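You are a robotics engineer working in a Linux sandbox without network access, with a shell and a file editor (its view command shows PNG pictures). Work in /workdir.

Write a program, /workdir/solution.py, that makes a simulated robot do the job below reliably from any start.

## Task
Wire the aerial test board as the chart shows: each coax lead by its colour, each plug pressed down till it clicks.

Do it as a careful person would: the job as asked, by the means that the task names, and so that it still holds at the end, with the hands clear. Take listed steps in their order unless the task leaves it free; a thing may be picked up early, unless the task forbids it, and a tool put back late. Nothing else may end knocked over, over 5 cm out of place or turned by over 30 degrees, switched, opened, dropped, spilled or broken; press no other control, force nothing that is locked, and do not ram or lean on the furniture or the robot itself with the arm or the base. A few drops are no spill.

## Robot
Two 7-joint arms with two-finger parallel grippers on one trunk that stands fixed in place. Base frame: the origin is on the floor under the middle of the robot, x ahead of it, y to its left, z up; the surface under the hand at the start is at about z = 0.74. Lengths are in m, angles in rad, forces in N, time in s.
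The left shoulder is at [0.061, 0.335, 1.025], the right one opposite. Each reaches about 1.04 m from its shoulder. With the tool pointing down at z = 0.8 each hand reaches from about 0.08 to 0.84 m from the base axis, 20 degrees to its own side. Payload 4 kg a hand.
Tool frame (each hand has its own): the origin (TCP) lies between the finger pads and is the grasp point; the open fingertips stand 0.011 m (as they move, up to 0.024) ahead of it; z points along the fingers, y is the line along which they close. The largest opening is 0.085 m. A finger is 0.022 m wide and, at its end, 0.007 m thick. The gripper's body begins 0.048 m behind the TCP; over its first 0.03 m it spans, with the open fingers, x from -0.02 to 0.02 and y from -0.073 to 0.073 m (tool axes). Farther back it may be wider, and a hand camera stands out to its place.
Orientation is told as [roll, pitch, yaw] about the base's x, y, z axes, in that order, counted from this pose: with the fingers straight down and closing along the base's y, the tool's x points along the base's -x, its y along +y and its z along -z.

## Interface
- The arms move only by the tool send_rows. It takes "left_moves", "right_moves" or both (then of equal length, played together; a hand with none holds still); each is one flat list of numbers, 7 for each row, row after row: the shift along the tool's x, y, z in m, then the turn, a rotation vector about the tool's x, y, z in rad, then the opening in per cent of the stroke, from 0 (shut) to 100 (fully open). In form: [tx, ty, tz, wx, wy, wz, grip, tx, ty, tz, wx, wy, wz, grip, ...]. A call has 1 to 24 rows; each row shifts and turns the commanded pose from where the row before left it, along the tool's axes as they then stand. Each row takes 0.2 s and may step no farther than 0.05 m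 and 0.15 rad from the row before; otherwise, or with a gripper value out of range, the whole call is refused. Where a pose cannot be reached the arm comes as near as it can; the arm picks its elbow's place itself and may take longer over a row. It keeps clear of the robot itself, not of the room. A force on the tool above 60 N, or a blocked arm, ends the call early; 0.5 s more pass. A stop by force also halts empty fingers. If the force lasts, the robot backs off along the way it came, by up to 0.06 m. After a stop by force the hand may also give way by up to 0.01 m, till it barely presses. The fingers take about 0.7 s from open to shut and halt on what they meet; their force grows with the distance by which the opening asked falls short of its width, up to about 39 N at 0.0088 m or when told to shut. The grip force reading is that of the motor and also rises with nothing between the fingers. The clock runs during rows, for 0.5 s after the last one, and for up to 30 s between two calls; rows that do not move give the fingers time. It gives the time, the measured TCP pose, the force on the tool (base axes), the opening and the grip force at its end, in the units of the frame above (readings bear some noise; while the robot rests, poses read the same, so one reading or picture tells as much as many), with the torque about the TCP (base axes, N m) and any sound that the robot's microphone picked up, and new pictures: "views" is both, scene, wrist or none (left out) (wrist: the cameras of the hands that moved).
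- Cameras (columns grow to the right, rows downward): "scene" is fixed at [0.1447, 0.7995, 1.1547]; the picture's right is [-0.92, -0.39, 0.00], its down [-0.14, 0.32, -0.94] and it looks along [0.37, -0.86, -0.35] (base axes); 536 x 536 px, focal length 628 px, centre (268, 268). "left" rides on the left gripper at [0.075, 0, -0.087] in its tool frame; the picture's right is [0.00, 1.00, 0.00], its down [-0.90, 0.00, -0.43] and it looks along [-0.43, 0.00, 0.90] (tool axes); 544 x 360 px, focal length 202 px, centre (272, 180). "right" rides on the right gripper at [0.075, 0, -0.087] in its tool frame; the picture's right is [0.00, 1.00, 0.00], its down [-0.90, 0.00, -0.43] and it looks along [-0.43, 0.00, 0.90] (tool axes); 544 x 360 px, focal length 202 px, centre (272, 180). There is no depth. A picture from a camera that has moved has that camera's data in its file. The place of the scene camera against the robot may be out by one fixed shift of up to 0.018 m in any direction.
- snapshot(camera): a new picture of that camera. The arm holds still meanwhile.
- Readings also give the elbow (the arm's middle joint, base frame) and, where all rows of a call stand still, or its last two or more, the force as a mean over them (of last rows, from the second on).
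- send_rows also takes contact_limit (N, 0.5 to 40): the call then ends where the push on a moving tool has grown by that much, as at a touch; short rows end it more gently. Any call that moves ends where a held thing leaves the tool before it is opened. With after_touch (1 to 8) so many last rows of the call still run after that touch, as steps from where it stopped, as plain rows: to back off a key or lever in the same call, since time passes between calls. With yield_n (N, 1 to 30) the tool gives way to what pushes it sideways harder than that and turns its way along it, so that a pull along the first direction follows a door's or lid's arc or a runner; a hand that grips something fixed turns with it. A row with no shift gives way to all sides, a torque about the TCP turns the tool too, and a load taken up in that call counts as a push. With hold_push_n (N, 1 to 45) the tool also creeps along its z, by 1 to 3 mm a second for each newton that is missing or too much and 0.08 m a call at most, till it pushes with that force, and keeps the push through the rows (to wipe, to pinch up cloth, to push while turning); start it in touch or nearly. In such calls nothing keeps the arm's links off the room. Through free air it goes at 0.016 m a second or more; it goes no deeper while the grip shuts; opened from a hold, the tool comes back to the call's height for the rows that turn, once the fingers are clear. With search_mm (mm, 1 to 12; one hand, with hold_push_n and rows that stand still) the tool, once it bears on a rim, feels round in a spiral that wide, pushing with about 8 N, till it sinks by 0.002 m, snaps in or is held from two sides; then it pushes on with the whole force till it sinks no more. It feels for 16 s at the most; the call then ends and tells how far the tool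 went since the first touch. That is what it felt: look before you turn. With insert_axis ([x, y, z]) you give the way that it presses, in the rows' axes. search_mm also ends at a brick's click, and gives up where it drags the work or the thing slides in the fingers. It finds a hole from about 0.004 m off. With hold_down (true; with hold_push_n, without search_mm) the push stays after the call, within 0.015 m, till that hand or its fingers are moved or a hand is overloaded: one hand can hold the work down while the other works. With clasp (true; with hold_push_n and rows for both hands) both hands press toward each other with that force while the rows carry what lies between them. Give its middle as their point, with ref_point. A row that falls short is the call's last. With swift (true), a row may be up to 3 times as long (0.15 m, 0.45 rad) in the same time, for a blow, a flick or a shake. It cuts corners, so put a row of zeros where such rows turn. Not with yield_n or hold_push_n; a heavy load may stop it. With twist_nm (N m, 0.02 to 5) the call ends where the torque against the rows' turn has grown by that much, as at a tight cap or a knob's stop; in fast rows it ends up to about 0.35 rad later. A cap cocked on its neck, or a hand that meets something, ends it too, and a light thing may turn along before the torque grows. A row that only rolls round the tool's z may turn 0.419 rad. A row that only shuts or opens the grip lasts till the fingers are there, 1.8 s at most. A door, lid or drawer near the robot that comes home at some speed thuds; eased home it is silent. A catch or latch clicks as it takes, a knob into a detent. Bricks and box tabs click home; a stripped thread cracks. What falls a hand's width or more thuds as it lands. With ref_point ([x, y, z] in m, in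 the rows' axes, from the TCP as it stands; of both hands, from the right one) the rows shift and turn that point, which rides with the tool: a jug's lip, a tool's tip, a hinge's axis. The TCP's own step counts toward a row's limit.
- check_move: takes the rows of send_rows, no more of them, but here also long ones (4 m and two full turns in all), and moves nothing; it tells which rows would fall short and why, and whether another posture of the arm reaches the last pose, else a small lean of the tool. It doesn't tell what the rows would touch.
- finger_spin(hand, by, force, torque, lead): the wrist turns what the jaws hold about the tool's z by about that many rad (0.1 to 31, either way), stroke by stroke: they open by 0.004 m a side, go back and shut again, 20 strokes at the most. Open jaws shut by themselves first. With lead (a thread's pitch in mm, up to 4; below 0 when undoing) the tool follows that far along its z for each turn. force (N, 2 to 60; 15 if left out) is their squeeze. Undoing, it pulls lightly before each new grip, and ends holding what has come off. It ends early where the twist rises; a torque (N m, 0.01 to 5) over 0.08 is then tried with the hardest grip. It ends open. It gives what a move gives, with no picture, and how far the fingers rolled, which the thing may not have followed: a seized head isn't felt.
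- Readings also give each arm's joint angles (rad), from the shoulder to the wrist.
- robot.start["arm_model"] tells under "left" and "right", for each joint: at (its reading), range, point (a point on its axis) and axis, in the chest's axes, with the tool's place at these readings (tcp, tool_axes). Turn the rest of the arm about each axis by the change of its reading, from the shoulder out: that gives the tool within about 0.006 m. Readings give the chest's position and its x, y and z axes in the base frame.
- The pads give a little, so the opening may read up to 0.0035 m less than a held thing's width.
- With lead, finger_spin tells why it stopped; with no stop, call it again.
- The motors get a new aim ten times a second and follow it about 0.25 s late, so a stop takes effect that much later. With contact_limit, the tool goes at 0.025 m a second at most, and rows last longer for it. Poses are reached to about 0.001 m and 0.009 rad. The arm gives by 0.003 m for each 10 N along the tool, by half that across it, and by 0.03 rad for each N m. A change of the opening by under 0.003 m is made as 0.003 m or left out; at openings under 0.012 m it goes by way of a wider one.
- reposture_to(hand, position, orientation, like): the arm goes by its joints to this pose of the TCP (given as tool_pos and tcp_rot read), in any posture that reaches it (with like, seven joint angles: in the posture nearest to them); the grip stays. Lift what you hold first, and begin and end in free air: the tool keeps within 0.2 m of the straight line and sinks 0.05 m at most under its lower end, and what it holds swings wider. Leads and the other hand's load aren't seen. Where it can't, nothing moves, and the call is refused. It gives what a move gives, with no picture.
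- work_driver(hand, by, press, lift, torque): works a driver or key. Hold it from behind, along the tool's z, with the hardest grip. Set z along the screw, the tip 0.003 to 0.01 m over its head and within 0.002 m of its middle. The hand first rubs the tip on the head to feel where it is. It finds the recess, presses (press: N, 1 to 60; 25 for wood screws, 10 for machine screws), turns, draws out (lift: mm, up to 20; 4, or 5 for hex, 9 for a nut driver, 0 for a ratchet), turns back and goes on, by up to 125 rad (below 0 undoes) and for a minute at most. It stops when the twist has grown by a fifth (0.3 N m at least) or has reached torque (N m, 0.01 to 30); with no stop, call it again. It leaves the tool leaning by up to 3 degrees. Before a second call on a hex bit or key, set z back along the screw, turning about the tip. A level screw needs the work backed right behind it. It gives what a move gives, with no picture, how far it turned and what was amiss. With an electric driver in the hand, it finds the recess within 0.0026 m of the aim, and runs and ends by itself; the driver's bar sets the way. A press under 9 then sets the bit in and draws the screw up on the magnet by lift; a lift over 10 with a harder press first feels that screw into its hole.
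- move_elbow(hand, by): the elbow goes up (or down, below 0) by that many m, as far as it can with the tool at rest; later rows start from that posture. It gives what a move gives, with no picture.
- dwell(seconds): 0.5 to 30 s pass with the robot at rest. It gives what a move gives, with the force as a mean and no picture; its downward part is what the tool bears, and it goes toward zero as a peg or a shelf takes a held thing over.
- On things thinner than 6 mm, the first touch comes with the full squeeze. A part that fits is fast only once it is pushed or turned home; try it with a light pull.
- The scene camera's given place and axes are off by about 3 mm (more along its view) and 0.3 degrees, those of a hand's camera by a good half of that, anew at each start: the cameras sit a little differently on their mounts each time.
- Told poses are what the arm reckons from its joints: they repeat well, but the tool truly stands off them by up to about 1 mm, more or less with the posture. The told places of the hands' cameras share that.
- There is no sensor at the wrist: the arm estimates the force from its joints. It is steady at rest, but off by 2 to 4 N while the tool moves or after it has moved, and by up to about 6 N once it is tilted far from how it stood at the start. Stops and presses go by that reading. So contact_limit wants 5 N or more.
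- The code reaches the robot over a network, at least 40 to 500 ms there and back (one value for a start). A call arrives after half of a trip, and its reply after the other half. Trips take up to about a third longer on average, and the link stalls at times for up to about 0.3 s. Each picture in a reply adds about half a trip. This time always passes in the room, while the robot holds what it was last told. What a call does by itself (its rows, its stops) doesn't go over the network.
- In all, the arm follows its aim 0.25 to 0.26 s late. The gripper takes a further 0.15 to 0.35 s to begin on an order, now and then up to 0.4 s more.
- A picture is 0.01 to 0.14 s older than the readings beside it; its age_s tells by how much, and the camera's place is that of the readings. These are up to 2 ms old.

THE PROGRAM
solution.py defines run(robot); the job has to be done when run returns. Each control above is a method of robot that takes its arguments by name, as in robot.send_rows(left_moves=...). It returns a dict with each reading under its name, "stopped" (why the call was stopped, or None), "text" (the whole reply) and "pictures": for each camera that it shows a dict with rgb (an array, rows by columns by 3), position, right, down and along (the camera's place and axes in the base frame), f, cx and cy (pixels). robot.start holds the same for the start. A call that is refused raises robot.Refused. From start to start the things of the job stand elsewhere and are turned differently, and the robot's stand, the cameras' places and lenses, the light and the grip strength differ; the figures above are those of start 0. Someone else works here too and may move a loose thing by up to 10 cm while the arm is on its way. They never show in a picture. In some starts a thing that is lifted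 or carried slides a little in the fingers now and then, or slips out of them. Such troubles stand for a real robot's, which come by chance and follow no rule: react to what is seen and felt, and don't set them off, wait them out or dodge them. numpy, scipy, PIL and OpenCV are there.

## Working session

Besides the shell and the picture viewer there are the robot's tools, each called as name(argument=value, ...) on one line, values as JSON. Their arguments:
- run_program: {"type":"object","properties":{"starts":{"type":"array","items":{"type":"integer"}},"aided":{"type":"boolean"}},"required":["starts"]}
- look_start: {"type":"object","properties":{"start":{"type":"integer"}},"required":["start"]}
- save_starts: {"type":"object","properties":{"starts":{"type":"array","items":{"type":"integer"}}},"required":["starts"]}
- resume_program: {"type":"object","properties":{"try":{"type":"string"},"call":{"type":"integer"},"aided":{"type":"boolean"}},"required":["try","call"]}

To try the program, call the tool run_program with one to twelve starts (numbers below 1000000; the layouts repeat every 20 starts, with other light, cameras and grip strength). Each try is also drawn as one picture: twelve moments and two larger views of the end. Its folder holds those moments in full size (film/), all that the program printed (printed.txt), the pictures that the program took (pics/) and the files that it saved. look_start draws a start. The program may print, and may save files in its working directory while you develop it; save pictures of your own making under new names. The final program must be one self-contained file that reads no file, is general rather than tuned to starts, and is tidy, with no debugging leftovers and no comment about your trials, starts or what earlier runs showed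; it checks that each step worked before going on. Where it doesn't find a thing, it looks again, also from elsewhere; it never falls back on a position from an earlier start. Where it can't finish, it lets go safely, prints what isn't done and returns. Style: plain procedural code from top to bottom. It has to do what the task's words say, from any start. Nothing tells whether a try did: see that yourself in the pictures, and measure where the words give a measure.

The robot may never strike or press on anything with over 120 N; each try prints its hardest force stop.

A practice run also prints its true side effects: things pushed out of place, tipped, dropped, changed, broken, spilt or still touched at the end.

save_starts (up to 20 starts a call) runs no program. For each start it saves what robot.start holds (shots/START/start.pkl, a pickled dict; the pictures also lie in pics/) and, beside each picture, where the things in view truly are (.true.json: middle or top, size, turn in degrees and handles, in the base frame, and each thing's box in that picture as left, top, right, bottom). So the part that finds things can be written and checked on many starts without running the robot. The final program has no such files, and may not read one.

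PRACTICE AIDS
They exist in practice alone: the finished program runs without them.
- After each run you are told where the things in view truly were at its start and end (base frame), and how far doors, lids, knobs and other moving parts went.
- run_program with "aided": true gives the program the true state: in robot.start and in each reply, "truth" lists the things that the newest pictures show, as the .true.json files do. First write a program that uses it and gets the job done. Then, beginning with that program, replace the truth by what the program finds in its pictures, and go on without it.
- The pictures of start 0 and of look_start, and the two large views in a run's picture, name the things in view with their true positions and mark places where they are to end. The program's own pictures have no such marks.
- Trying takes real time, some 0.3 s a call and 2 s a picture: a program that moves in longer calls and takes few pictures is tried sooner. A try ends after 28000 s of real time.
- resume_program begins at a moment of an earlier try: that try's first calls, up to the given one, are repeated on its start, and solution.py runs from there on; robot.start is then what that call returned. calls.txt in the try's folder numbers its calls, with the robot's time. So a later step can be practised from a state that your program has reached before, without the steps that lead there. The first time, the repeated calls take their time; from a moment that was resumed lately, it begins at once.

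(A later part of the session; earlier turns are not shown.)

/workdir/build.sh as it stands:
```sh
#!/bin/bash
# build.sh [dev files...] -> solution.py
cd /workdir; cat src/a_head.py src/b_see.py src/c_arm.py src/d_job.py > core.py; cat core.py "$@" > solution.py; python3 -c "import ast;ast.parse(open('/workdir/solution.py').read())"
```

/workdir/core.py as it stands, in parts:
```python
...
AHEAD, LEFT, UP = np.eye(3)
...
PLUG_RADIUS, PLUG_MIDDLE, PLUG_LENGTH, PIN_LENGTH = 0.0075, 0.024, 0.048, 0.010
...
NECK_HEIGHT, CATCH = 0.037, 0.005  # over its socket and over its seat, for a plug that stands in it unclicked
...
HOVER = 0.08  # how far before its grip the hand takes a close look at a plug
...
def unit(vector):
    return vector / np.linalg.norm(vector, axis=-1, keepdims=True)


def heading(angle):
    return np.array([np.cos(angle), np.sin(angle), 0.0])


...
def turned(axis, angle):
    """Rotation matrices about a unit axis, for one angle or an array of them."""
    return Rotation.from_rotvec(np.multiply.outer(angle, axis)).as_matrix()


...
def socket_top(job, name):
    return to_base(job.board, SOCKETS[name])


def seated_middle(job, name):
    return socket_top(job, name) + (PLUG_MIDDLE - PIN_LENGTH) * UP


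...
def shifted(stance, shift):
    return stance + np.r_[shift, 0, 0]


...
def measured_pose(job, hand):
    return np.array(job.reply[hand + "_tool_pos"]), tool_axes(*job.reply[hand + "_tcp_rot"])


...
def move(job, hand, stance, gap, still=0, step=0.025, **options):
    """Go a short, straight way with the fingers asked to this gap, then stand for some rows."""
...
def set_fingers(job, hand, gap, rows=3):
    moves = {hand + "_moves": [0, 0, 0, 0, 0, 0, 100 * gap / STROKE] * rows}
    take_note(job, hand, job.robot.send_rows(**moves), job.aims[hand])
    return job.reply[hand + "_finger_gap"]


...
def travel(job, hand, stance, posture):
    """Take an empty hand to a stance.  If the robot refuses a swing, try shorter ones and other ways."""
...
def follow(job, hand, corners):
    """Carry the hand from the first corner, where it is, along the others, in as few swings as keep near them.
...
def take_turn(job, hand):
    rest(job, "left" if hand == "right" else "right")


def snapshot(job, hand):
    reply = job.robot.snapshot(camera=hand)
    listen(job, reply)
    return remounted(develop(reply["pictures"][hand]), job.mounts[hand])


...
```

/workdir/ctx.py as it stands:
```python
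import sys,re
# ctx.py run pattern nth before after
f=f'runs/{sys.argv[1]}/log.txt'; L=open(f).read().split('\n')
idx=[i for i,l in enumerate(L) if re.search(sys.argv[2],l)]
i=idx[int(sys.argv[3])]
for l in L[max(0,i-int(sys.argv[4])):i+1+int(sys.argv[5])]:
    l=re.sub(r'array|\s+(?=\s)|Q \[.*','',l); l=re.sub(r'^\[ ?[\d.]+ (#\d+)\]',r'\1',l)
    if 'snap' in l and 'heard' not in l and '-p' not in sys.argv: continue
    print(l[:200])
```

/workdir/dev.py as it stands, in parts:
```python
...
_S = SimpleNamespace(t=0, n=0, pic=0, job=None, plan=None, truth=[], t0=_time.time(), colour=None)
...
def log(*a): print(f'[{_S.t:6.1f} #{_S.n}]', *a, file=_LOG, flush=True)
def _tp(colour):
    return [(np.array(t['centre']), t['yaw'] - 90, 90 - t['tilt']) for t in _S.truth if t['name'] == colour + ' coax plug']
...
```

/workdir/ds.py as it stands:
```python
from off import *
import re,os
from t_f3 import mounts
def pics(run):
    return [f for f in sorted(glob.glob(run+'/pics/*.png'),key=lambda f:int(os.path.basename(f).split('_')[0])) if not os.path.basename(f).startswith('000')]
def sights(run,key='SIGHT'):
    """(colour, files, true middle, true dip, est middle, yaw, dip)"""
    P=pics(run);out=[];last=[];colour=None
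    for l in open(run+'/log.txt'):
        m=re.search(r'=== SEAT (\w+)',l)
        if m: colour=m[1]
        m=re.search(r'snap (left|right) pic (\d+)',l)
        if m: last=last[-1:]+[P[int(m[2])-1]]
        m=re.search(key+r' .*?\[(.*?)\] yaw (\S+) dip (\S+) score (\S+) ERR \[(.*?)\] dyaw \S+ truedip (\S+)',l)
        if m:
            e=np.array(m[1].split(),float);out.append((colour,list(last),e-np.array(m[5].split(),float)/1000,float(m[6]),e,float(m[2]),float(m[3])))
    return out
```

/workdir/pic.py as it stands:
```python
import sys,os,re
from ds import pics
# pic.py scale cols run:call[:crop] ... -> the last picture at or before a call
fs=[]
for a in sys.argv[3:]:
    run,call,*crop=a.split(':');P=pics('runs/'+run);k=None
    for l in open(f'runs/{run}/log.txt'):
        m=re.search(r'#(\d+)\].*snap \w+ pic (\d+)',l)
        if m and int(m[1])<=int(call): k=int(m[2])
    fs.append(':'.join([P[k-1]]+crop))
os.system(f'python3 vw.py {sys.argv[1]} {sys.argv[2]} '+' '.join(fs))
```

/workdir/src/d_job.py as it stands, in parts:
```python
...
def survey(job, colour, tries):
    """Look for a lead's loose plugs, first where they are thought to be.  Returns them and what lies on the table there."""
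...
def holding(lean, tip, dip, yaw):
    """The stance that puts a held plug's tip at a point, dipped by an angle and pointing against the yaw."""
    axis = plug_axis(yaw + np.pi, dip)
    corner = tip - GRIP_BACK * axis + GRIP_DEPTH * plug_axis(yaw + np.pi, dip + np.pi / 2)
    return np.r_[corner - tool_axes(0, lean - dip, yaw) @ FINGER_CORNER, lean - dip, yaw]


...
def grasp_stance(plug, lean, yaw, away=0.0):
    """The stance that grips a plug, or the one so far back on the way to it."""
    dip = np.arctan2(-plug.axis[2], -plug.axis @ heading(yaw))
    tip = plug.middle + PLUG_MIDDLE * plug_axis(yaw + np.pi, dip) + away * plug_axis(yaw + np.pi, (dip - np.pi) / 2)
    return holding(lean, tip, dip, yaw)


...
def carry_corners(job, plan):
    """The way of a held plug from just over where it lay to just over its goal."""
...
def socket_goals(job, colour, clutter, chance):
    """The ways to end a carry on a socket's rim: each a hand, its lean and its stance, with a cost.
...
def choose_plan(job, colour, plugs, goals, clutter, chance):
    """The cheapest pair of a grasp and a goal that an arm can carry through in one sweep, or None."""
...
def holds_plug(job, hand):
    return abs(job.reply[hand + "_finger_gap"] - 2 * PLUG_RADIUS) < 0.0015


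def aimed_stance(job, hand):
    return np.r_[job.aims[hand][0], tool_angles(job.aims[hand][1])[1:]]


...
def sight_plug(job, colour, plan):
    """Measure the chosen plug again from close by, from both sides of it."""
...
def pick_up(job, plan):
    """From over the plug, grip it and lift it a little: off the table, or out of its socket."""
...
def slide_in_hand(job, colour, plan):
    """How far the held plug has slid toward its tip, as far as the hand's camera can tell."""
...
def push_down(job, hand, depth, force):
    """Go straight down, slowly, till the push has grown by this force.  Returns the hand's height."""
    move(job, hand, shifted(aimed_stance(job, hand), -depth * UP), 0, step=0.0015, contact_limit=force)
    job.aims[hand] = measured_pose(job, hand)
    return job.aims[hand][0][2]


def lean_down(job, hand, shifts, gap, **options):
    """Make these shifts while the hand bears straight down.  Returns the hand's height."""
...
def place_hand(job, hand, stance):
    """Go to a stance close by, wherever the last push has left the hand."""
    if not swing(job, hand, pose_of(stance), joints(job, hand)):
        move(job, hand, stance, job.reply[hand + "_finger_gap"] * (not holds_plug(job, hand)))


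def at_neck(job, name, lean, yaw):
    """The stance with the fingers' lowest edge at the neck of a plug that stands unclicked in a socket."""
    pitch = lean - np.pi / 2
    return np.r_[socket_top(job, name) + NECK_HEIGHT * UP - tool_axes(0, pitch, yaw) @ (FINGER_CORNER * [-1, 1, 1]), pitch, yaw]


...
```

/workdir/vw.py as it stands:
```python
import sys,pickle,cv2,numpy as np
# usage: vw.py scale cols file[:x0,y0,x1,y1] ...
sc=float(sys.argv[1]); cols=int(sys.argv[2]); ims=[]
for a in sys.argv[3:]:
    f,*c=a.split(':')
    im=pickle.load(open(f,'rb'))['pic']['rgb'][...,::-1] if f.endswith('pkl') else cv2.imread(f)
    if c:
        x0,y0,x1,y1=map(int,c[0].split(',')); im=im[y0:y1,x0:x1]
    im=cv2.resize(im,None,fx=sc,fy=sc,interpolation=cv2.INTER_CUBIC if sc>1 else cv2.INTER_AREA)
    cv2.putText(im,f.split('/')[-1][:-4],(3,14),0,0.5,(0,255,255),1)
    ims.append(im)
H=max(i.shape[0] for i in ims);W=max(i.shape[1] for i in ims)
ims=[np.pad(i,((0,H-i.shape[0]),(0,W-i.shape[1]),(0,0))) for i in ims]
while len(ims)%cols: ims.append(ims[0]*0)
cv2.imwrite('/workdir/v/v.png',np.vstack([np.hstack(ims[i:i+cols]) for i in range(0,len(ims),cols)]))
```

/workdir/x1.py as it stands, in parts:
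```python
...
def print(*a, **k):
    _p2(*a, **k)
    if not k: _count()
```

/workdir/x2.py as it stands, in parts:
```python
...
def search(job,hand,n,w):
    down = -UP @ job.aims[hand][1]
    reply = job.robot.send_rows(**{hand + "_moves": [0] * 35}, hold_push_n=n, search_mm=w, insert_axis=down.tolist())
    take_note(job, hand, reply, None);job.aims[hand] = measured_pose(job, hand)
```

```bash
cd /workdir; python3 pp.py 026 | cut -c1-170
```

```text
## 026_start13
#23 pur R splOUT2 c1.6 38/-35>-45 land-108 nat-27 OK-1
#53 pur [r0.13 b+18 t-40 d17] R metB c2.5 45/32>135+ !plug no longer lies where it was
#68 pur - - - - AGAIN R splOUT2 c3.5 45/-75>-45 land-72 nat-33 pop#102 F R OK23
#124 pur - [r0.16 b-38 t-77 d-0] R metB c2.6 38/31>135+ OK-1
#163 blu R splOUT1 c5.5 38/24>-45 land-108 nat-27 OK-1
#200 blu [r0.15 b+7 t-37 d35] R metA c3.4 45/35>-60- OK-1
#233 yel L srcOUT c1.6 45/-8>15 land78 nat+27 F OK-2
#266 yel [r0.11 b-21 t+53 d32] L earIN c8.0 38/-49>15+ F OK-2
#303 red L ampOUT c7.4 45/-32>15 land84 nat+21 !plug no longer lies where it was
#313 red [r0.22 b+20 t+55 d-0] L ampOUT c9.5 45/-41>15 land84 nat+21 !plug was not gripped cleanly
#329 red [r0.24 b+16 t+70 d-0] L None c5.2 8/-40>-0 !plug was not gripped cleanly
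#345 red L ampOUT c10.0 45/-40>15 land90 nat+15 !plug was not gripped cleanly
## 026_start16
#22 pur R splOUT2 c5.0 38/9>-60 land-114 nat-36 OK-2
#53 pur [r0.17 b+9 t-30 d35] R metB c12.0 45/36>-60- F OK-3
#87 blu R splOUT1 c5.3 45/-4>-45 land-108 nat-27 OK-3
#119 blu [r0.14 b+7 t-44 d29] R metA c3.2 45/28>-60- OK-2
#151 yel L srcOUT c1.6 38/-8>30 land102 nat+18 OK-2
#185 yel [r0.10 b-21 t+58 d34] L earIN c7.8 38/-20>45+ F OK-4
#218 red L ampOUT c11.3 45/19>75 land102 nat+63 OK-1 pop#253 CHECKED 6 {}
#266 red [r0.19 b+1 t+45 d15] R splIN c8.0 45/-33>-15+ OK-2
#300 gre L ampIN c11.7 38/3>-135 land126 nat+9 OK-0
#336 gre [r0.11 b+24 t-36 d16] R earOUT c3.3 45/-90>0+ OK-2 CHECKED 9 {}
#388 yel - - - - AGAIN L srcOUT c13.7 45/-60>-90 land60 nat+30 pop#419 OK-2
#437 yel - [r0.10 b+68 t+1 d10] R earIN c12.5 31/-120>-15+ R OK28 CHECKED 10 {} !done: all leads are wired as the
## 026_start2
#21 pur R splOUT2 c3.4 38/-14>-45 land-114 nat-21 OK-3
#58 pur [r0.11 b+24 t-50 d30] R metB c3.0 45/16>135+ OK-0
#90 blu R splOUT1 c5.5 38/16>-45 land-108 nat-27 OK-1
#127 blu [r0.13 b+22 t-36 d46] R metA c3.9 45/36>-60- OK-0
#159 yel L srcOUT c3.3 45/2>15 land78 nat+27 OK-1
#195 yel [r0.19 b-4 t+30 d26] L earIN c10.9 38/-72>15+ F OK-2
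#233 red L ampOUT c3.4 45/9>15 land84 nat+21 OK-1
#265 red [r0.14 b-13 t+38 d19] L splIN c8.0 38/-58>0+ OK-0
#300 gre L ampIN c5.3 38/-1>15 land84 nat+21 OK-1
#336 gre [r0.12 b-31 t+38 d17] L earOUT c3.6 38/-58>-0+ OK-1 CHECKED 10 {} !done: all leads are wired as the
## 026_start6
#21 pur R splOUT2 c1.7 38/-14>-45 land-108 nat-27 OK-0
#52 pur [r0.13 b+14 t-44 d19] R metB c2.5 45/28>135+ OK-1
#85 blu R splOUT1 c6.0 38/-4>-45 land-108 nat-27 OK-0
#120 blu [r0.14 b+8 t-42 d44] L metA c4.0 45/30>-75- F OK-2
#157 yel L srcOUT c2.1 45/20>30 land96 nat+24 F R UNCL
#195 yel REPRESS source OUT
#206 yel [r0.12 b+3 t+50 d29] L earIN c7.7 45/-34>45+ OK-1
#241 red L ampOUT c14.6 45/-11>75 land102 nat+63 F OK-0
#280 red [r0.20 b-2 t+33 d15] R splIN c8.0 45/-45>-15+ OK2
#314 gre L ampIN c13.0 45/-37>-135 land126 nat+9 OK-0
#349 gre [r0.11 b+35 t-33 d14] R earOUT c3.5 45/-87>-0+ F OK-3 CHECKED 10 {} !done: all leads are wired as the
## 026_start8
#21 pur R splOUT2 c10.6 45/-13>-45 land-108 nat-27 F OK-2
#53 pur [r0.17 b+10 t-30 d35] R metB c11.2 45/42>135+ F R OK24
#107 blu R splOUT1 c5.4 45/-5>-45 land-108 nat-27 F R OK21
#151 blu [r0.11 b+6 t-63 d59] L metA c9.2 45/9>-60- F OK-3
#188 yel L srcOUT c1.4 45/16>30 land102 nat+18 F OK-2
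#220 yel [r0.11 b-32 t+40 d25] L earIN c7.5 45/-38>30+ OK-1
#254 red L ampOUT c11.1 45/-9>75 land102 nat+63 F OK-0
#293 red [r0.19 b+1 t+42 d17] R splIN c7.9 45/-36>-15+ OK-2
#329 gre L ampIN c12.3 38/10>-135 land126 nat+9 OK-0
#367 gre [r0.10 b+24 t-40 d15] R earOUT c4.5 45/-94>-0+ OK-3 CHECKED 10 {} !done: all leads are wired as the
## 026_start9
#20 pur R splOUT2 c4.4 45/-3>-105 land-42 nat+27 OK-1
#51 pur [r0.13 b-8 t+47 d16] R metB c2.8 31/-175>-225+ F OK-2
#85 blu R splOUT1 c5.0 45/-34>-45 land-108 nat-27 OK-1
#120 blu [r0.13 b+15 t-47 d17] R metA c5.1 38/25>-60- s5.0 OK5
#154 yel L srcOUT c1.9 45/-28>30 land96 nat+24 OK-1
#188 yel [r0.13 b-11 t+47 d20] L earIN c7.2 45/-37>30+ OK-2
#222 red L ampOUT c4.1 45/-7>15 land84 nat+21 OK-1
#258 red [r0.14 b-7 t+44 d19] L splIN c8.4 45/-52>-15+ OK-1
#291 gre L ampIN c15.1 45/64>90 land114 nat+66 F OK-1
#324 gre [r0.19 b+6 t+51 d16] L earOUT c2.9 45/-15>-0+ OK-2 CHECKED 10 {} !done: all leads are wired as the
```

```bash
cd /workdir && python3 ctx.py 026_start6 'ROCK_' 0 12 24 -p | cut -c1-170
```

```text
#181 SLIDE 0.5
#181 OTHER [0.488 0.323 0.76 ] rel [ 0.0723 0.1166 -0.0945] yaw -215.0 dip 46
#181 INHAND off [-1.1 -0.5 0.3] dip 85 want 90
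#182 send l [0.4844, 0.1854, 0.8422] [ -0. -45. 30.] F [0.6, 2.4, 1.5] gap 0.0153 G 41.5 
#183 send l [0.4833, 0.1854, 0.8349] [ -0. -45. 30.] F [1.0, 2.0, 3.0] gap 0.0148 G 41.3 stopped in row 9 (left hand): the force on the tool changed by as much as was ask
#183 FEEL_ {'hold_push_n': 9, 'search_mm': 3}
#184 send l [0.4863, 0.1871, 0.8289] [ 1. -48. 27.] F [0.0, 2.0, 0.7] gap 0.0148 G 41.4 the left tool went since the first touch: [0.0026, 0.0018, -0.006] | stopped in ro
#185 send l [0.4866, 0.1876, 0.8286] [ 1. -48. 27.] F [-0.8, 1.9, 0.9] gap 0.0148 G 42.0 stopped in row 12 (left hand): the force on the tool changed by as much as was as
#186 snap left pic 38 []
#186 shift yellow [0.4998 0.1947 0.817 ] [0.0015 0.8006]
#186 HEIGHT 0.0034999999999999866 true [([0.0042, 0.0023, 0.006 ])]
#187 send l [0.4864, 0.1871, 0.8286] [ 1. -48. 27.] F [-0.8, 1.9, -0.1] gap 0.0237 G 0.1 
#187 ROCK_ source OUT
#188 repo l [0.4922, 0.1906, 0.8593] [ 0. -45. 30.] F [1.5, 1.4, -0.3] gap 0.0237 G 0.1 
#189 send l [0.4922, 0.1906, 0.8595] [ 0. -45. 30.] F [1.3, 1.4, -0.3] gap 0.0071 G 0.1 
#190 send l [0.4933, 0.1898, 0.8549] [ -0. -46. 30.] F [-0.3, 3.2, 22.2] gap 0.0084 G 2.6 
#191 send l [0.4902, 0.1895, 0.8429] [ 0. -45. 30.] F [0.8, 1.8, 0.4] gap 0.0155 G 1.6 
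#191 PRESSED off [ 6.2 3.9 16.8] UNCLICKED
#192 send l [0.4902, 0.1895, 0.843] [ 0. -45. 30.] F [0.7, 2.0, 0.1] gap 0.0321 G 0.1 
#193 send l [0.4622, 0.1731, 0.8755] [ -0. -45. 30.] F [-0.2, 2.5, -0.1] gap 0.0321 G 0.2 
#194 send l [0.4381, 0.1595, 0.9633] [ -0. -45. 30.] F [0.2, 0.1, 0.6] gap 0.0321 G 0.0 
#195 send l [0.4382, 0.1594, 0.9636] [ -0. -45. 30.] F [-0.6, 0.2, 0.5] gap 0.0848 G 0.0 
#195 === SEAT yellow real 276
#195 REPRESS source OUT
#196 repo l [0.48, -0.0006, 1.0262] [ 7. -55. -41.] F [3.3, 2.8, 1.1] gap 0.0848 G 0.0 
#197 repo l [0.3143, -0.0041, 0.9967] [ 40. -26. -136.] F [3.8, -0.1, 1.4] gap 0.0848 G 0.0 
#198 repo l [0.455, 0.0696, 1.0236] [ 31. -44. -130.] F [1.4, 0.3, 0.6] gap 0.0848 G 0.1 
#199 repo l [0.5197, 0.2667, 0.9078] [ -0. -52. -105.] F [2.1, -0.7, 1.6] gap 0.0848 G 0.1 
#200 send l [0.5171, 0.2597, 0.9018] [ -0. -52. -105.] F [2.1, 1.8, 0.8] gap 0.0323 G 0.1 
#201 send l [0.5031, 0.2066, 0.8585] [ -0. -52. -105.] F [1.6, 1.7, 0.2] gap 0.0323 G 0.1 
#202 snap left pic 39 []
#202 shift yellow [0.4998 0.1947 0.817 ] [0.0045 0.7296]
#202 HEIGHT 0.000499999999999984 true [([0.0012, 0.0013, 0.005 ])]
#203 send l [0.5032, 0.2065, 0.8585] [ -0. -52. -105.] F [1.6, 1.8, 0.1] gap 0.0323 G 0.0 
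#204 send l [0.5121, 0.2412, 0.8864] [ -0. -52. -105.] F [2.3, -1.2, 0.1] gap 0.0323 G 0.1 
#205 send l [0.5202, 0.2714, 0.9712] [ -0. -52. -105.] F [1.5, -2.0, 0.5] gap 0.0323 G 0.0 
#206 send l [0.5203, 0.2711, 0.9709] [ -0. -52. -105.] F [1.6, -1.8, 1.0] gap 0.0853 G 0.0 
```

```bash
cd /workdir && cat > t_F.py <<'EOF'
import glob,re,sys,numpy as np
A=lambda s:np.array(s.replace(',',' ').split(),float)
rows=[]
for a in sys.argv[1:]:
  for f in sorted(glob.glob(f'runs/{a}*/log.txt')):
    T=open(f).read();print(f[5:16],'snap',len(re.findall('heard.*snap',T)),'pop',len(re.findall('heard.*pop',T)),file=sys.stderr,end='; ')
    for b in re.split(r'(?=\[ *[\d.]+ #\d+\] === SEAT)',T)[1:]:
        if 'SLIDE' not in b or 'PRESSED' not in b: continue
        m=re.findall(r'PLAN (\w)\w+ (.*?) tilt.*?lean (\S+) gyaw \S+ yaw (\S+) gap \S+ land (\w)?',b)[-1];y=np.radians(float(m[3]));R=np.array([[np.cos(y),np.sin(y)],[-np.sin(y),np.cos(y)]])
        pre,post=b.split('SLIDE')[:2];i=re.search(r'INHAND off \[(.*?)\] dip (\S+)',post);j=re.search(r'INHAND off \[(.*?)\] dip (\S+) want (\S+)',pre);d=re.search(r'first touch: \[(.*?)\]',post);h=re.search(r'HEIGHT.*true \[\w*\(\[(.*?)\]',post)
        s=re.search(r'SIGHT .* dip (\S+) score.*truedip (\S+)',pre)
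        rows.append((bool(d),'ROCK_' in post,float(i[2]) if i else np.nan,m[4]=='N'))
        if d or 'ROCK_' in post: print(f[5:16],m[0],m[1][:3],'2nd' if m[4]=='N' else '1st','lean',m[2],'est/true',s and s.groups(),'pick',j and j.groups()[1:],'dip',i and i[2],'went',d and (R@A(d[1])[:2]*1000).round(1),'stuck',h and (R@A(h[1])[:2]*1000).round(1))
r=np.array(rows,float);print(len(r),'F',r[:,0].sum(),'R',r[:,1].sum())
for lo,hi in((89,90),(87,88),(85,86),(0,84)):
    k=(r[:,2]>=lo)&(r[:,2]<=hi);print(lo,hi,k.sum(),r[k,0].sum(),r[k,1].sum(),'second',r[k,3].sum())
EOF
python3 t_F.py 023 026; python3 pic.py 1 2 026_start6:186 026_start6:202
```

```text
023_start0/ r met 2nd lean 45 est/true ('15', '18') pick ('6', '15') dip 79 went [ 1.4 -2.5] stuck None
023_start0/ l sou 1st lean 45 est/true ('-0', '0') pick ('0', '0') dip 89 went [-0.2 -0.2] stuck None
023_start0/ l amp 1st lean 38 est/true ('-0', '0') pick ('0', '0') dip 89 went [0.8 1.1] stuck None
023_start0/ l ear 2nd lean 38 est/true ('24', '28') pick ('28', '24') dip 87 went [3.3 0.2] stuck [1.3 0.3]
023_start1/ r met 2nd lean 45 est/true ('49', '51') pick ('51', '49') dip 88 went [2.5 2. ] stuck None
023_start1/ l sou 1st lean 45 est/true ('-0', '0') pick ('0', '0') dip 88 went [3.1 1.2] stuck [3.1 0.7]
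023_start1/ l amp 1st lean 45 est/true ('-0', '0') pick ('0', '0') dip 86 went [0.2 0.4] stuck None
023_start4/ r spl 1st lean 38 est/true ('-0', '0') pick ('0', '0') dip 89 went [ 0.4 -0.4] stuck [ 2.2 -0.6]
023_start6/ r met 2nd lean 45 est/true ('26', '25') pick ('25', '26') dip 89 went [0.4 1.1] stuck None
023_start8/ r spl 1st lean 45 est/true ('-0', '2') pick ('2', '0') dip 88 went [-0.8  0.7] stuck None
023_start8/ l met 2nd lean 45 est/true ('43', '43') pick ('42', '43') dip 84 went [2.4 0.7] stuck [3.4 0.6]
023_start8/ l sou 1st lean 45 est/true ('-0', '0') pick ('-4', '0') dip 85 went [-0.9  1.2] stuck None
023_start8/ r ear 2nd lean 45 est/true ('67', '69') pick ('69', '68') dip 86 went [-0.1  0.2] stuck [2.2 1.7]
023_start8/ r spl 2nd lean 45 est/true ('27', '31') pick ('16', '27') dip 79 went [-0.9 -0. ] stuck [2.2 0.8]
026_start13 r spl 1st lean 45 est/true None pick ('89', '90') dip 85 went [4.7 0.4] stuck [3.7 0.8]
026_start13 l sou 1st lean 45 est/true ('-0', '0') pick ('0', '-0') dip 87 went [-2.5 -0.2] stuck None
026_start13 l ear 2nd lean 38 est/true ('35', '38') pick ('38', '35') dip 88 went [0.9 0.5] stuck None
026_start16 r met 2nd lean 45 est/true ('35', '39') pick ('39', '35') dip 86 went [-1.7 -2.1] stuck None
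026_start16 l ear 2nd lean 38 est/true ('34', '37') pick ('37', '34') dip 87 went [-0.4 -0.1] stuck None
026_start16 r ear 2nd lean 31 est/true ('7', '12') pick ('11', '7') dip 86 went None stuck [-2.5  0.3]
026_start2/ l ear 2nd lean 38 est/true ('33', '35') pick ('35', '33') dip 88 went [0.5 0.1] stuck None
026_start6/ l met 2nd lean 45 est/true ('41', '45') pick ('44', '41') dip 86 went [-0.9 -0.7] stuck None
026_start6/ l sou 1st lean 45 est/true ('-0', '0') pick ('-1', '-0') dip 85 went [3.2 0.3] stuck [ 4.8 -0.1]
026_start6/ l amp 1st lean 45 est/true ('-0', '0') pick ('0', '0') dip 89 went [-0.2 -0.4] stuck None
026_start6/ r ear 2nd lean 45 est/true ('16', '18') pick ('18', '16') dip 89 went [-1.6  0.3] stuck None
026_start8/ r spl 1st lean 45 est/true ('-0', '0') pick ('0', '-0') dip 89 went [-2.1  1.1] stuck None
026_start8/ r met 2nd lean 45 est/true ('35', '37') pick ('37', '35') dip 89 went [-2.8 -1. ] stuck [-2.9 -0.4]
026_start8/ r spl 1st lean 45 est/true ('-0', '0') pick ('0', '0') dip 82 went [2.3 0.6] stuck [3.6 1.1]
026_start8/ l met 2nd lean 45 est/true ('55', '58') pick ('57', '55') dip 88 went [-1.   0.5] stuck None
026_start8/ l sou 1st lean 45 est/true ('-0', '0') pick ('-1', '-0') dip 86 went [0.8 1.2] stuck None
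026_start8/ l amp 1st lean 45 est/true ('-0', '0') pick ('0', '0') dip 88 went [0.6 0.6] stuck None
026_start9/ r met 2nd lean 31 est/true ('15', '18') pick ('18', '15') dip 88 went [-1.1  0. ] stuck None
026_start9/ l amp 1st lean 45 est/true ('-0', '0') pick ('0', '-0') dip 89 went [2.  0.3] stuck None
105 F 32.0 R 11.0
89 90 51 9.0 2.0 second 11.0
87 88 36 11.0 2.0 second 26.0
85 86 13 8.0 4.0 second 6.0
0 84 5 4.0 3.0 second 4.0023_start0/ snap 10 pop 0; 023_start1/ snap 7 pop 1; 023_start2/ snap 9 pop 0; 023_start4/ snap 4 pop 3; 023_start6/ snap 7 pop 2; 023_start8/ snap 9 pop 1; 026_start13 snap 7 pop 1; 026_start16 snap 12 pop 2; 026_start2/ snap 10 pop 0; 026_start6/ snap 9 pop 0; 026_start8/ snap 10 pop 0; 026_start9/ snap 10 pop 0; 
```

View /workdir/v/v.png

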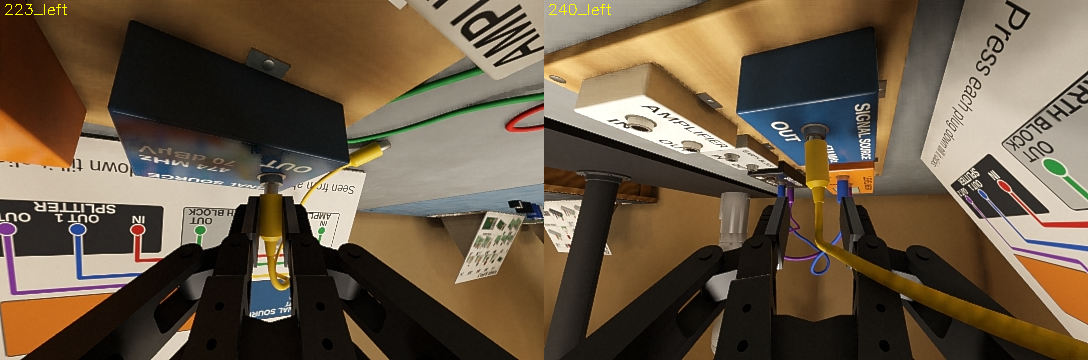

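```bash
cd /workdir && cat > x6.py <<'EOF'
def neck_try(job, hand, neck, ahead, gap):
    clicks = job.clicks; n0 = _S.n; h = heading(neck[4])
    place_hand(job, hand, shifted(neck, ahead * h))
    if set_fingers(job, hand, gap, 6) > 0.012: return 'thick', 0
    height = lean_down(job, hand, np.zeros((5, 3)), gap, hold_push_n=23)
    s = 1 if ahead >= 0 else -1
    for k, sway in enumerate(((-0.004, 0), (0.005, 0), (0.004, 0.002), (-0.005, 0.002), (-0.004, -0.002), (0.005, -0.002))):
        for _ in range(8):
            way = neck[:3] + turned(UP, neck[4]) @ np.r_[sway, 0] * s - job.aims[hand][0]; way[2] = 0
            if job.clicks > clicks: return 'click%d' % k, _S.n - n0
            if height < neck[2] - 0.013: return 'slid%d' % k, _S.n - n0
            if np.linalg.norm(way) < 0.001 or job.reply[hand + "_ft_force"] @ unit(way) < -9: break
            height = lean_down(job, hand, np.outer([0.001, 0.001, 0], unit(way)), gap, hold_push_n=23)
    return 'none', _S.n - n0
def wire_board(job):
    dice = np.random.default_rng(int(job.board[0] * 1e6))
    for colour in (('yellow', 'red') if dice.random() < .5 else ('purple', 'blue')):
        _S.colour = colour
        plugs, clutter = survey(job, colour, 4)
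        plan = plugs and choose_plan(job, colour, plugs, socket_goals(job, colour, clutter, lambda: 0), clutter, lambda: 0)
        if plan: break
    hand, name = plan.hand, plan.socket
    take_turn(job, hand); travel(job, hand, grasp_stance(plan.plug, plan.lean, plan.side, HOVER), plan.posture)
    sight_plug(job, colour, plan); corners = carry_corners(job, plan); pick_up(job, plan); follow(job, hand, corners)
    yaw = plan.goal[4]; goal = plan.goal.copy()
    def truth():
        job.robot.snapshot(camera=hand)
        T = [p[0] - seated_middle(job, name) for p in _tp(colour) if np.linalg.norm(p[0] - seated_middle(job, name)) < .03]
        return np.round(T[0] @ turned(UP, yaw) * 1000, 1) if T else None
    for trial in range(26):
        if not holds_plug(job, hand): log('LOST'); break
        place_hand(job, hand, shifted(goal, 0.018 * UP)); slide = slide_in_hand(job, colour, plan)
        tilt = np.radians(dice.uniform(4, 8)) * (1 if dice.random() < .7 else -1)
        rim = holding(plan.lean, socket_top(job, name) + slide * UP, np.pi / 2 - tilt, yaw); clicks = job.clicks
        move(job, hand, shifted(rim, 0.005 * UP), 0, step=0.005, contact_limit=8)
        height = push_down(job, hand, 0.018, 8)
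        if height > rim[2] - 0.0035: height = lean_down(job, hand, np.zeros((5, 3)), 0, hold_push_n=9, search_mm=5)
        if height > rim[2] - 0.002: move(job, hand, shifted(aimed_stance(job, hand), 0.02 * UP), 0, step=0.008); log('MISSED'); continue
        push_down(job, hand, 0.024, 25); off = (job.aims[hand][0] - goal[:3]) @ heading(yaw)
        set_fingers(job, hand, 0.023, 5)
        if job.clicks == clicks:
            stuck = truth(); V = dice.integers(4); gap = (0, 0.007)[V % 2]; pops = job.pops
            ahead = np.clip(off + 0.0015, -0.004, 0.005) if V < 2 else 0
            res = neck_try(job, hand, at_neck(job, name, plan.lean, yaw), ahead, gap)
            z = job.aims[hand][0][2]
            if gap == 0: lean_down(job, hand, np.zeros((2, 3)), 0.012, hold_push_n=6)
            z1 = job.aims[hand][0][2]
            set_fingers(job, hand, 0.026, 5)
            log('JAM', V, res[0], res[1], 'tilt %.0f off %.1f' % (np.degrees(tilt), off * 1000), 'stuck', stuck, 'pop', job.pops - pops, 'dz %.1f %.1f' % ((z1 - z) * 1000, (measured_pose(job, hand)[0][2] - z1) * 1000), 'end', truth())
            if not res[0].startswith('click'):
                res = neck_try(job, hand, at_neck(job, name, plan.lean, yaw), 0.001, 0); log('SECOND', res); lean_down(job, hand, np.zeros((2, 3)), 0.012, hold_push_n=6); set_fingers(job, hand, 0.026, 5)
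        else: log('DIRECT %.0f' % np.degrees(tilt))
        seat = shifted(goal, -PIN_LENGTH * UP + (CATCH * UP if job.clicks == job.pops else 0))
        place_hand(job, hand, seat); set_fingers(job, hand, 0, 6)
        move(job, hand, shifted(goal, 0.018 * UP), 0, step=0.006)
    raise SystemExit
EOF
./build.sh dev.py x6.py
```

```text
(no output)
```

run_program(starts=[0,1,6,8,9,13], aided=true)

```text
start 0: the program ran to its end; ended at 203 s after 87 calls; force stops 0; side effects: none; picture: runs/027_start0/film.png
truly, at the start (base frame, m): yellow coax lead middle [0.466, 0.191, 0.743]; yellow coax plug middle [0.365, 0.203, 0.747], turned -84.0 degrees; yellow coax plug middle [0.369, 0.16, 0.747], turned -84.0 degrees; green coax lead middle [0.573, 0.23, 0.743]; green coax plug middle [0.478, 0.194, 0.747], turned -57.0 degrees; green coax plug middle [0.502, 0.157, 0.747], turned -57.0 degrees; red coax lead middle [0.609, 0.338, 0.743]; red coax plug middle [0.527, 0.399, 0.747], turned -114.0 degrees; red coax plug middle [0.51, 0.358, 0.747], turned -114.0 degrees; blue coax lead middle [0.525, -0.473, 0.743]; blue coax plug middle [0.427, -0.446, 0.747], turned -93.0 degrees; blue coax plug middle [0.425, -0.49, 0.747], turned -93.0 degrees; purple coax lead middle [0.454, -0.272, 0.75]; purple coax plug middle [0.354, -0.245, 0.747], turned -65.0 degrees; purple coax plug middle [0.372, -0.285, 0.747], turned -65.0 degrees; wiring chart middle [0.78, -0.071, 0.873], turned -91.0 degrees
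truly, at the end (base frame, m): yellow coax lead middle [0.672, 0.16, 0.756]; yellow coax plug middle [0.573, 0.143, 0.748], turned 90.0 degrees; yellow coax plug middle [0.596, 0.123, 0.748], turned 152.0 degrees; green coax lead middle [0.487, 0.235, 0.743]; green coax plug middle [0.398, 0.178, 0.748], turned -43.0 degrees; green coax plug middle [0.47, 0.127, 0.748], turned -19.0 degrees; red coax lead middle [0.609, 0.338, 0.743]; red coax plug middle [0.527, 0.399, 0.747], turned -114.0 degrees; red coax plug middle [0.51, 0.358, 0.747], turned -114.0 degrees; blue coax lead middle [0.525, -0.473, 0.743]; blue coax plug middle [0.427, -0.446, 0.747], turned -93.0 degrees; blue coax plug middle [0.425, -0.49, 0.747], turned -93.0 degrees; purple coax lead middle [0.454, -0.272, 0.75]; purple coax plug middle [0.354, -0.245, 0.747], turned -65.0 degrees; purple coax plug middle [0.372, -0.285, 0.747], turned -65.0 degrees; wiring chart middle [0.78, -0.071, 0.873], turned -91.0 degrees

start 1: the program ran to its end; ended at 190 s after 97 calls; force stops 0; side effects: none; picture: runs/027_start1/film.png
truly, at the start (base frame, m): yellow coax lead middle [0.454, 0.316, 0.743]; yellow coax plug middle [0.354, 0.335, 0.747], turned -89.0 degrees; yellow coax plug middle [0.355, 0.292, 0.747], turned -89.0 degrees; green coax lead middle [0.516, 0.19, 0.743]; green coax plug middle [0.44, 0.253, 0.747], turned -124.0 degrees; green coax plug middle [0.415, 0.217, 0.747], turned -124.0 degrees; red coax lead middle [0.479, 0.444, 0.743]; red coax plug middle [0.377, 0.444, 0.747], turned -77.0 degrees; red coax plug middle [0.386, 0.401, 0.747], turned -77.0 degrees; blue coax lead middle [0.387, -0.272, 0.743]; blue coax plug middle [0.289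, -0.243, 0.747], turned -95.0 degrees; blue coax plug middle [0.286, -0.286, 0.747], turned -95.0 degrees; purple coax lead middle [0.516, -0.265, 0.743]; purple coax plug middle [0.415, -0.28, 0.747], turned -68.0 degrees; purple coax plug middle [0.432, -0.32, 0.747], turned -70.0 degrees; wiring chart middle [0.736, -0.088, 0.873], turned -94.0 degrees
truly, at the end (base frame, m): yellow coax lead middle [0.632, 0.108, 0.759]; yellow coax plug middle [0.597, 0.191, 0.748], turned 20.0 degrees; yellow coax plug middle [0.564, 0.175, 0.748], turned 72.0 degrees; green coax lead middle [0.516, 0.19, 0.743]; green coax plug middle [0.44, 0.253, 0.748], turned -124.0 degrees; green coax plug middle [0.415, 0.217, 0.748], turned -124.0 degrees; red coax lead middle [0.479, 0.444, 0.743]; red coax plug middle [0.386, 0.401, 0.747], turned -77.0 degrees; blue coax lead middle [0.387, -0.272, 0.743]; blue coax plug middle [0.289, -0.243, 0.747], turned -95.0 degrees; blue coax plug middle [0.286, -0.286, 0.747], turned -95.0 degrees; purple coax lead middle [0.516, -0.265, 0.743]; purple coax plug middle [0.415, -0.28, 0.747], turned -68.0 degrees; purple coax plug middle [0.432, -0.32, 0.747], turned -70.0 degrees; wiring chart middle [0.736, -0.088, 0.873], turned -94.0 degrees

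start 6: the program ran to its end; ended at 258 s after 118 calls; force stops 0; side effects: rig purple lead a is still touched; picture: runs/027_start6/film.png
truly, at the start (base frame, m): yellow coax lead middle [0.352, 0.382, 0.75]; yellow coax plug middle [0.263, 0.35, 0.747], turned -70.0 degrees; yellow coax plug middle [0.278, 0.309, 0.747], turned -70.0 degrees; green coax lead middle [0.446, 0.291, 0.743]; green coax plug middle [0.373, 0.357, 0.747], turned -127.0 degrees; green coax plug middle [0.346, 0.322, 0.747], turned -127.0 degrees; red coax lead middle [0.36, 0.401, 0.743]; blue coax lead middle [0.483, -0.317, 0.743]; blue coax plug middle [0.386, -0.289, 0.747], turned -93.0 degrees; blue coax plug middle [0.38, -0.332, 0.747], turned -94.0 degrees; purple coax lead middle [0.568, -0.228, 0.743]; purple coax plug middle [0.475, -0.184, 0.747], turned -104.0 degrees; purple coax plug middle [0.468, -0.225, 0.747], turned -104.0 degrees; wiring chart middle [0.685, 0.183, 0.873], turned -82.0 degrees
truly, at the end (base frame, m): yellow coax lead middle [0.352, 0.382, 0.75]; yellow coax plug middle [0.263, 0.35, 0.747], turned -70.0 degrees; yellow coax plug middle [0.278, 0.309, 0.747], turned -70.0 degrees; green coax lead middle [0.446, 0.291, 0.743]; green coax plug middle [0.373, 0.357, 0.747], turned -127.0 degrees; green coax plug middle [0.346, 0.322, 0.747], turned -127.0 degrees; red coax lead middle [0.36, 0.401, 0.743]; red coax plug middle [0.268, 0.444, 0.747], turned -102.0 degrees; red coax plug middle [0.259, 0.401, 0.747], turned -102.0 degrees; blue coax lead middle [0.483, -0.317, 0.743]; blue coax plug middle [0.386, -0.289, 0.747], turned -93.0 degrees; blue coax plug middle [0.38, -0.332, 0.747], turned -94.0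 degrees; purple coax lead middle [0.439, -0.129, 0.845]; purple coax plug middle [0.371, -0.086, 0.809], turned -121.0 degrees; purple coax plug middle [0.377, -0.17, 0.758], turned -54.0 degrees; wiring chart middle [0.685, 0.183, 0.873], turned -82.0 degrees
stopped: the plug does not sit rightly in the fingers
not done: red to amplifier OUT, red to splitter IN, yellow to earth block IN, yellow to source OUT, green to amplifier IN, green to earth block OUT, blue to meter A, blue to splitter OUT 1, purple to meter B, purple to splitter OUT 2

start 8: the program ran to its end; ended at 317 s after 151 calls; force stops 0; side effects: none; picture: runs/027_start8/film.png
truly, at the start (base frame, m): yellow coax lead middle [0.467, 0.393, 0.743]; yellow coax plug middle [0.366, 0.386, 0.747], turned -74.0 degrees; yellow coax plug middle [0.378, 0.344, 0.747], turned -74.0 degrees; green coax lead middle [0.348, 0.231, 0.743]; green coax plug middle [0.246, 0.237, 0.747], turned -80.0 degrees; green coax plug middle [0.253, 0.194, 0.747], turned -80.0 degrees; red coax lead middle [0.518, 0.466, 0.743]; red coax plug middle [0.423, 0.503, 0.747], turned -98.0 degrees; red coax plug middle [0.416, 0.459, 0.747], turned -98.0 degrees; blue coax lead middle [0.351, -0.277, 0.743]; blue coax plug middle [0.254, -0.247, 0.747], turned -95.0 degrees; blue coax plug middle [0.25, -0.291, 0.747], turned -95.0 degrees; purple coax lead middle [0.444, -0.289, 0.744]; purple coax plug middle [0.355, -0.241, 0.747], turned -104.0 degrees; purple coax plug middle [0.342, -0.285, 0.748], turned -106.0 degrees; wiring chart middle [0.743, 0.142, 0.873], turned -92.0 degrees
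truly, at the end (base frame, m): yellow coax lead middle [0.467, 0.393, 0.743]; yellow coax plug middle [0.366, 0.386, 0.747], turned -74.0 degrees; yellow coax plug middle [0.378, 0.344, 0.747], turned -74.0 degrees; green coax lead middle [0.348, 0.231, 0.743]; green coax plug middle [0.246, 0.237, 0.747], turned -80.0 degrees; green coax plug middle [0.253, 0.194, 0.747], turned -80.0 degrees; red coax lead middle [0.518, 0.466, 0.743]; red coax plug middle [0.423, 0.503, 0.747], turned -98.0 degrees; red coax plug middle [0.416, 0.459, 0.747], turned -98.0 degrees; blue coax lead middle [0.352, -0.276, 0.743]; blue coax plug middle [0.255, -0.24, 0.748], turned -97.0 degrees; blue coax plug middle [0.25, -0.29, 0.748], turned -94.0 degrees; purple coax lead middle [0.443, -0.272, 0.749]; purple coax plug middle [0.379, -0.192, 0.752], turned -116.0 degrees; purple coax plug middle [0.328, -0.299, 0.752], turned -86.0 degrees

start 9: the program ran to its end; ended at 342 s after 173 calls; force stops 0; side effects: none; picture: runs/027_start9/film.png
truly, at the start (base frame, m): yellow coax lead middle [0.34, 0.295, 0.745]; yellow coax plug middle [0.262, 0.359, 0.747], turned -118.0 degrees; yellow coax plug middle [0.245, 0.327, 0.747], turned -119.0 degrees; green coax lead middle [0.364, 0.239, 0.745]; green coax plug middle [0.269, 0.209, 0.747], turned -61.0 degrees; green coax plug middle [0.28, 0.183, 0.747], turned -66.0 degrees; red coax lead middle [0.413, 0.412, 0.743]; red coax plug middle [0.317, 0.447, 0.747], turned -97.0 degrees; red coax plug middle [0.311, 0.403, 0.747], turned -97.0 degrees; blue coax lead middle [0.336, -0.441, 0.743]; blue coax plug middle [0.266, -0.367, 0.747], turned -124.0 degrees; blue coax plug middle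 [0.241, -0.404, 0.747], turned -124.0 degrees; purple coax lead middle [0.474, -0.302, 0.743]; purple coax plug middle [0.376, -0.276, 0.747], turned -92.0 degrees; purple coax plug middle [0.374, -0.32, 0.747], turned -92.0 degrees; wiring chart middle [0.748, -0.083, 0.873], turned -83.0 degrees
truly, at the end (base frame, m): yellow coax lead middle [0.581, 0.15, 0.758]; yellow coax plug middle [0.47, 0.172, 0.748], turned -87.0 degrees; yellow coax plug middle [0.508, 0.094, 0.805], turned -77.0 degrees; green coax lead middle [0.294, 0.285, 0.744]; green coax plug middle [0.245, 0.197, 0.748], turned -17.0 degrees; green coax plug middle [0.271, 0.188, 0.748], turned -25.0 degrees; red coax lead middle [0.413, 0.421, 0.743]; blue coax lead middle [0.336, -0.441, 0.743]; blue coax plug middle [0.266, -0.367, 0.747], turned -124.0 degrees; blue coax plug middle [0.241, -0.404, 0.747], turned -124.0 degrees; purple coax lead middle [0.474, -0.302, 0.743]; purple coax plug middle [0.376, -0.276, 0.747], turned -92.0 degrees; purple coax plug middle [0.374, -0.32, 0.747], turned -92.0 degrees; wiring chart middle [0.748, -0.083, 0.873], turned -83.0 degrees

start 13: the program ran to its end; ended at 131 s after 62 calls; force stops 0; side effects: none; picture: runs/027_start13/film.png
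truly, at the start (base frame, m): yellow coax lead middle [0.399, 0.247, 0.743]; yellow coax plug middle [0.304, 0.283, 0.747], turned -98.0 degrees; yellow coax plug middle [0.297, 0.24, 0.747], turned -98.0 degrees; green coax lead middle [0.371, 0.166, 0.744]; green coax plug middle [0.292, 0.152, 0.747], turned -97.0 degrees; green coax plug middle [0.287, 0.108, 0.747], turned -97.0 degrees; red coax lead middle [0.487, 0.288, 0.744]; red coax plug middle [0.385, 0.296, 0.747], turned -82.0 degrees; red coax plug middle [0.391, 0.252, 0.748], turned -81.0 degrees; blue coax lead middle [0.645, -0.402, 0.743]; blue coax plug middle [0.553, -0.352, 0.747], turned -104.0 degrees; blue coax plug middle [0.541, -0.423, 0.747], turned -91.0 degrees; purple coax lead middle [0.52, -0.343, 0.743]; purple coax plug middle [0.451, -0.268, 0.747], turned -125.0 degrees; purple coax plug middle [0.426, -0.304, 0.747], turned -125.0 degrees; wiring chart middle [0.773, -0.084, 0.873], turned -81.0 degrees
truly, at the end (base frame, m): yellow coax lead middle [0.635, 0.116, 0.793]; yellow coax plug middle [0.591, 0.195, 0.748], turned 51.0 degrees; yellow coax plug middle [0.543, 0.116, 0.8], turned 124.0 degrees; green coax lead middle [0.371, 0.166, 0.744]; green coax plug middle [0.292, 0.152, 0.748], turned -97.0 degrees; green coax plug middle [0.287, 0.108, 0.748], turned -97.0 degrees; red coax lead middle [0.449, 0.24, 0.743]; red coax plug middle [0.374, 0.305, 0.747], turned -119.0 degrees; red coax plug middle [0.363, 0.291, 0.748], turned -131.0 degrees; blue coax lead middle [0.645, -0.402, 0.743]; blue coax plug middle [0.553, -0.352, 0.747], turned -104.0 degrees; blue coax plug middle [0.541, -0.423, 0.747], turned -91.0 degrees; purple coax lead middle [0.52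, -0.343, 0.743]; purple coax plug middle [0.451, -0.268, 0.747], turned -125.0 degrees; purple coax plug middle [0.426, -0.304, 0.747], turned -125.0 degrees; wiring chart middle [0.773, -0.084, 0.873], turned -81.0 degrees
```

```bash
cd /workdir && grep -hE "JAM|SECOND|DIRECT|MISSED|LOST" runs/027*/log.txt | cut -c9- | tr -s ' '; python3 ctx.py 027_start13 'LOST' 0 14 0 | cut -c1-220;  python3 ctx.py 027_start0 'LOST' 0 9 0 | cut -c1-220
```

```text
#52] DIRECT -6
#62] DIRECT 5
#79] JAM 2 slid0 3 tilt 8 off 16.7 stuck [14.4 0.2 1. ] pop 0 dz -4.1 0.0 end [14.5 2.4 1. ]
#82] SECOND ('slid0', 3)
#87] LOST
#64] JAM 0 click0 9 tilt 5 off 5.0 stuck [4.1 0.4 6. ] pop 0 dz -9.1 -1.2 end [1. 0.2 0. ]
#74] DIRECT 8
#89] JAM 3 slid0 3 tilt 7 off 5.7 stuck [4.1 0.4 6. ] pop 0 dz 0.0 0.3 end None
#92] SECOND ('slid0', 3)
#97] LOST
#59] JAM 1 click0 5 tilt 4 off 3.2 stuck [2.3 0. 5. ] pop 0 dz 0.0 -0.5 end [0.3 0.5 0. ]
#62] LOST
#56] JAM 0 click0 3 tilt -6 off -3.8 stuck [-1.3 -0.2 5. ] pop 0 dz -5.2 0.2 end [-0.6 0.5 0. ]
#66] DIRECT 6
#75] DIRECT 7
#84] DIRECT -6
#93] DIRECT 7
#103] DIRECT 5
#113] DIRECT 5
#49] DIRECT -6
#64] JAM 1 click0 3 tilt -5 off -3.2 stuck [-1.4 0.3 4. ] pop 0 dz 0.0 0.7 end [0.1 0.3 0. ]
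#79] JAM 1 click0 3 tilt -6 off -4.1 stuck [-1.4 0.3 5. ] pop 0 dz 0.0 0.5 end [0.1 0.3 0. ]
#88] DIRECT 5
#108] JAM 0 click0 6 tilt 6 off 3.4 stuck [2.9 1.7 6. ] pop 0 dz -3.2 0.0 end [1.5 0.3 0. ]
#117] DIRECT -5
#126] DIRECT 5
#143] JAM 2 slid0 3 tilt 5 off 10.0 stuck None pop 0 dz -3.9 0.0 end None
#146] SECOND ('slid0', 3)
#151] LOST
#51] DIRECT 5
#67] JAM 3 slid0 3 tilt 6 off 6.0 stuck [ 3.3 -1. 6. ] pop 0 dz 0.0 0.1 end [ 3.8 -0.2 6. ]
#74] SECOND ('click0', 7)
#105] JAM 3 slid3 17 tilt 5 off 4.2 stuck [ 2.5 -0.5 6. ] pop 0 dz 0.0 -0.9 end [ 4.2 -1.5 6. ]
#114] SECOND ('click0', 9)
#133] JAM 1 slid0 5 tilt 7 off 5.2 stuck [ 3.8 -0.2 6. ] pop 0 dz 0.0 0.1 end [ 2.5 -0.5 5. ]
#138] SECOND ('click0', 5)
#149] DIRECT -7
#165] JAM 3 slid0 3 tilt -6 off 7.9 stuck [ 7. -6.6 -7. ] pop 0 dz 0.0 0.0 end [ 7. -6.6 -7. ]
#168] SECOND ('slid0', 3)
#173] LOST
#50 send l [0.5354, 0.0899, 0.8311] [ 0. -41. 15.] F [-0.4, -0.1, 1.2] gap 0.0147 G 43.5 stopped in row 13 (left hand): the force on the tool changed by as much as was asked; the commanded pose now li
#51 send l [0.5348, 0.0901, 0.83] [ 0. -41. 15.] F [-0.8, 0.2, 0.3] gap 0.0232 G 0.2 
#53 repo l [0.5453, 0.0933, 0.8598] [ 0. -45. 15.] F [-2.1, -0.6, -0.9] gap 0.0232 G 0.1 
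#54 send l [0.5453, 0.0933, 0.8598] [ 0. -45. 15.] F [-2.4, -0.6, -1.2] gap 0.0072 G 2.1 
#55 send l [0.5491, 0.0934, 0.8539] [ -0. -46. 16.] F [-0.1, 1.5, 21.5] gap 0.008 G 4.4 
#56 send l [0.549, 0.0934, 0.8538] [ -0. -47. 16.] F [2.7, 2.1, 22.9] gap 0.0083 G 4.6 
#57 send l [0.5442, 0.0923, 0.8497] [ -0. -46. 15.] F [1.4, 1.8, 17.2] gap 0.0083 G 5.6 heard: snap 
#58 send l [0.5441, 0.0927, 0.8492] [ -0. -46. 15.] F [0.2, 0.5, -0.3] gap 0.0264 G 0.0 
#59 JAM 1 click0 5 tilt 4 off 3.2 stuck [2.3 0. 5. ] pop 0 dz 0.0 -0.5 end [0.3 0.5 0. ]
#60 repo l [0.5314, 0.0899, 0.826] [ 0. -45. 15.] F [-0.3, 0.4, 1.5] gap 0.0264 G 0.1 
#61 send l [0.5324, 0.0894, 0.8262] [ 0. -45. 15.] F [-0.8, 1.3, 0.9] gap 0.0147 G 43.7 
#62 send l [0.5316, 0.0895, 0.8551] [ 0. -45. 15.] F [-1.1, 0.6, -2.3] gap 0.0 G 31.0 heard: pop | stopped in row 5 (left hand): the held thing left the tool; the commanded pose is now the measured on
#62 LOST
#80 repo l [0.5936, 0.0403, 0.86] [ 0. -45. 30.] F [-3.6, -0.9, 2.7] gap 0.0261 G 0.0 
#81 send l [0.5937, 0.0406, 0.8599] [ 0. -45. 30.] F [-3.6, -0.7, 2.4] gap 0.0 G 30.3 
#82 send l [0.5938, 0.0401, 0.8351] [ 0. -45. 30.] F [-5.2, -0.2, 8.2] gap 0.0 G 30.2 
#82 SECOND ('slid0', 3)
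#83 send l [0.5933, 0.0411, 0.8321] [ 0. -45. 30.] F [-5.4, 0.9, 5.7] gap 0.012 G 0.9 
#84 send l [0.5935, 0.0409, 0.8309] [ 0. -45. 30.] F [-4.0, -0.9, 2.9] gap 0.0261 G 0.1 
#85 repo l [0.5844, 0.0354, 0.8311] [ 0. -45. 30.] F [-1.5, -1.6, 0.1] gap 0.0261 G 0.1 
#86 send l [0.5845, 0.0352, 0.8312] [ 0. -45. 30.] F [-1.6, -1.4, 0.2] gap 0.0 G 30.0 
#87 send l [0.585, 0.0356, 0.8545] [ 0. -45. 30.] F [-2.7, -0.6, 1.4] gap 0.0 G 30.5 
#87 LOST
```

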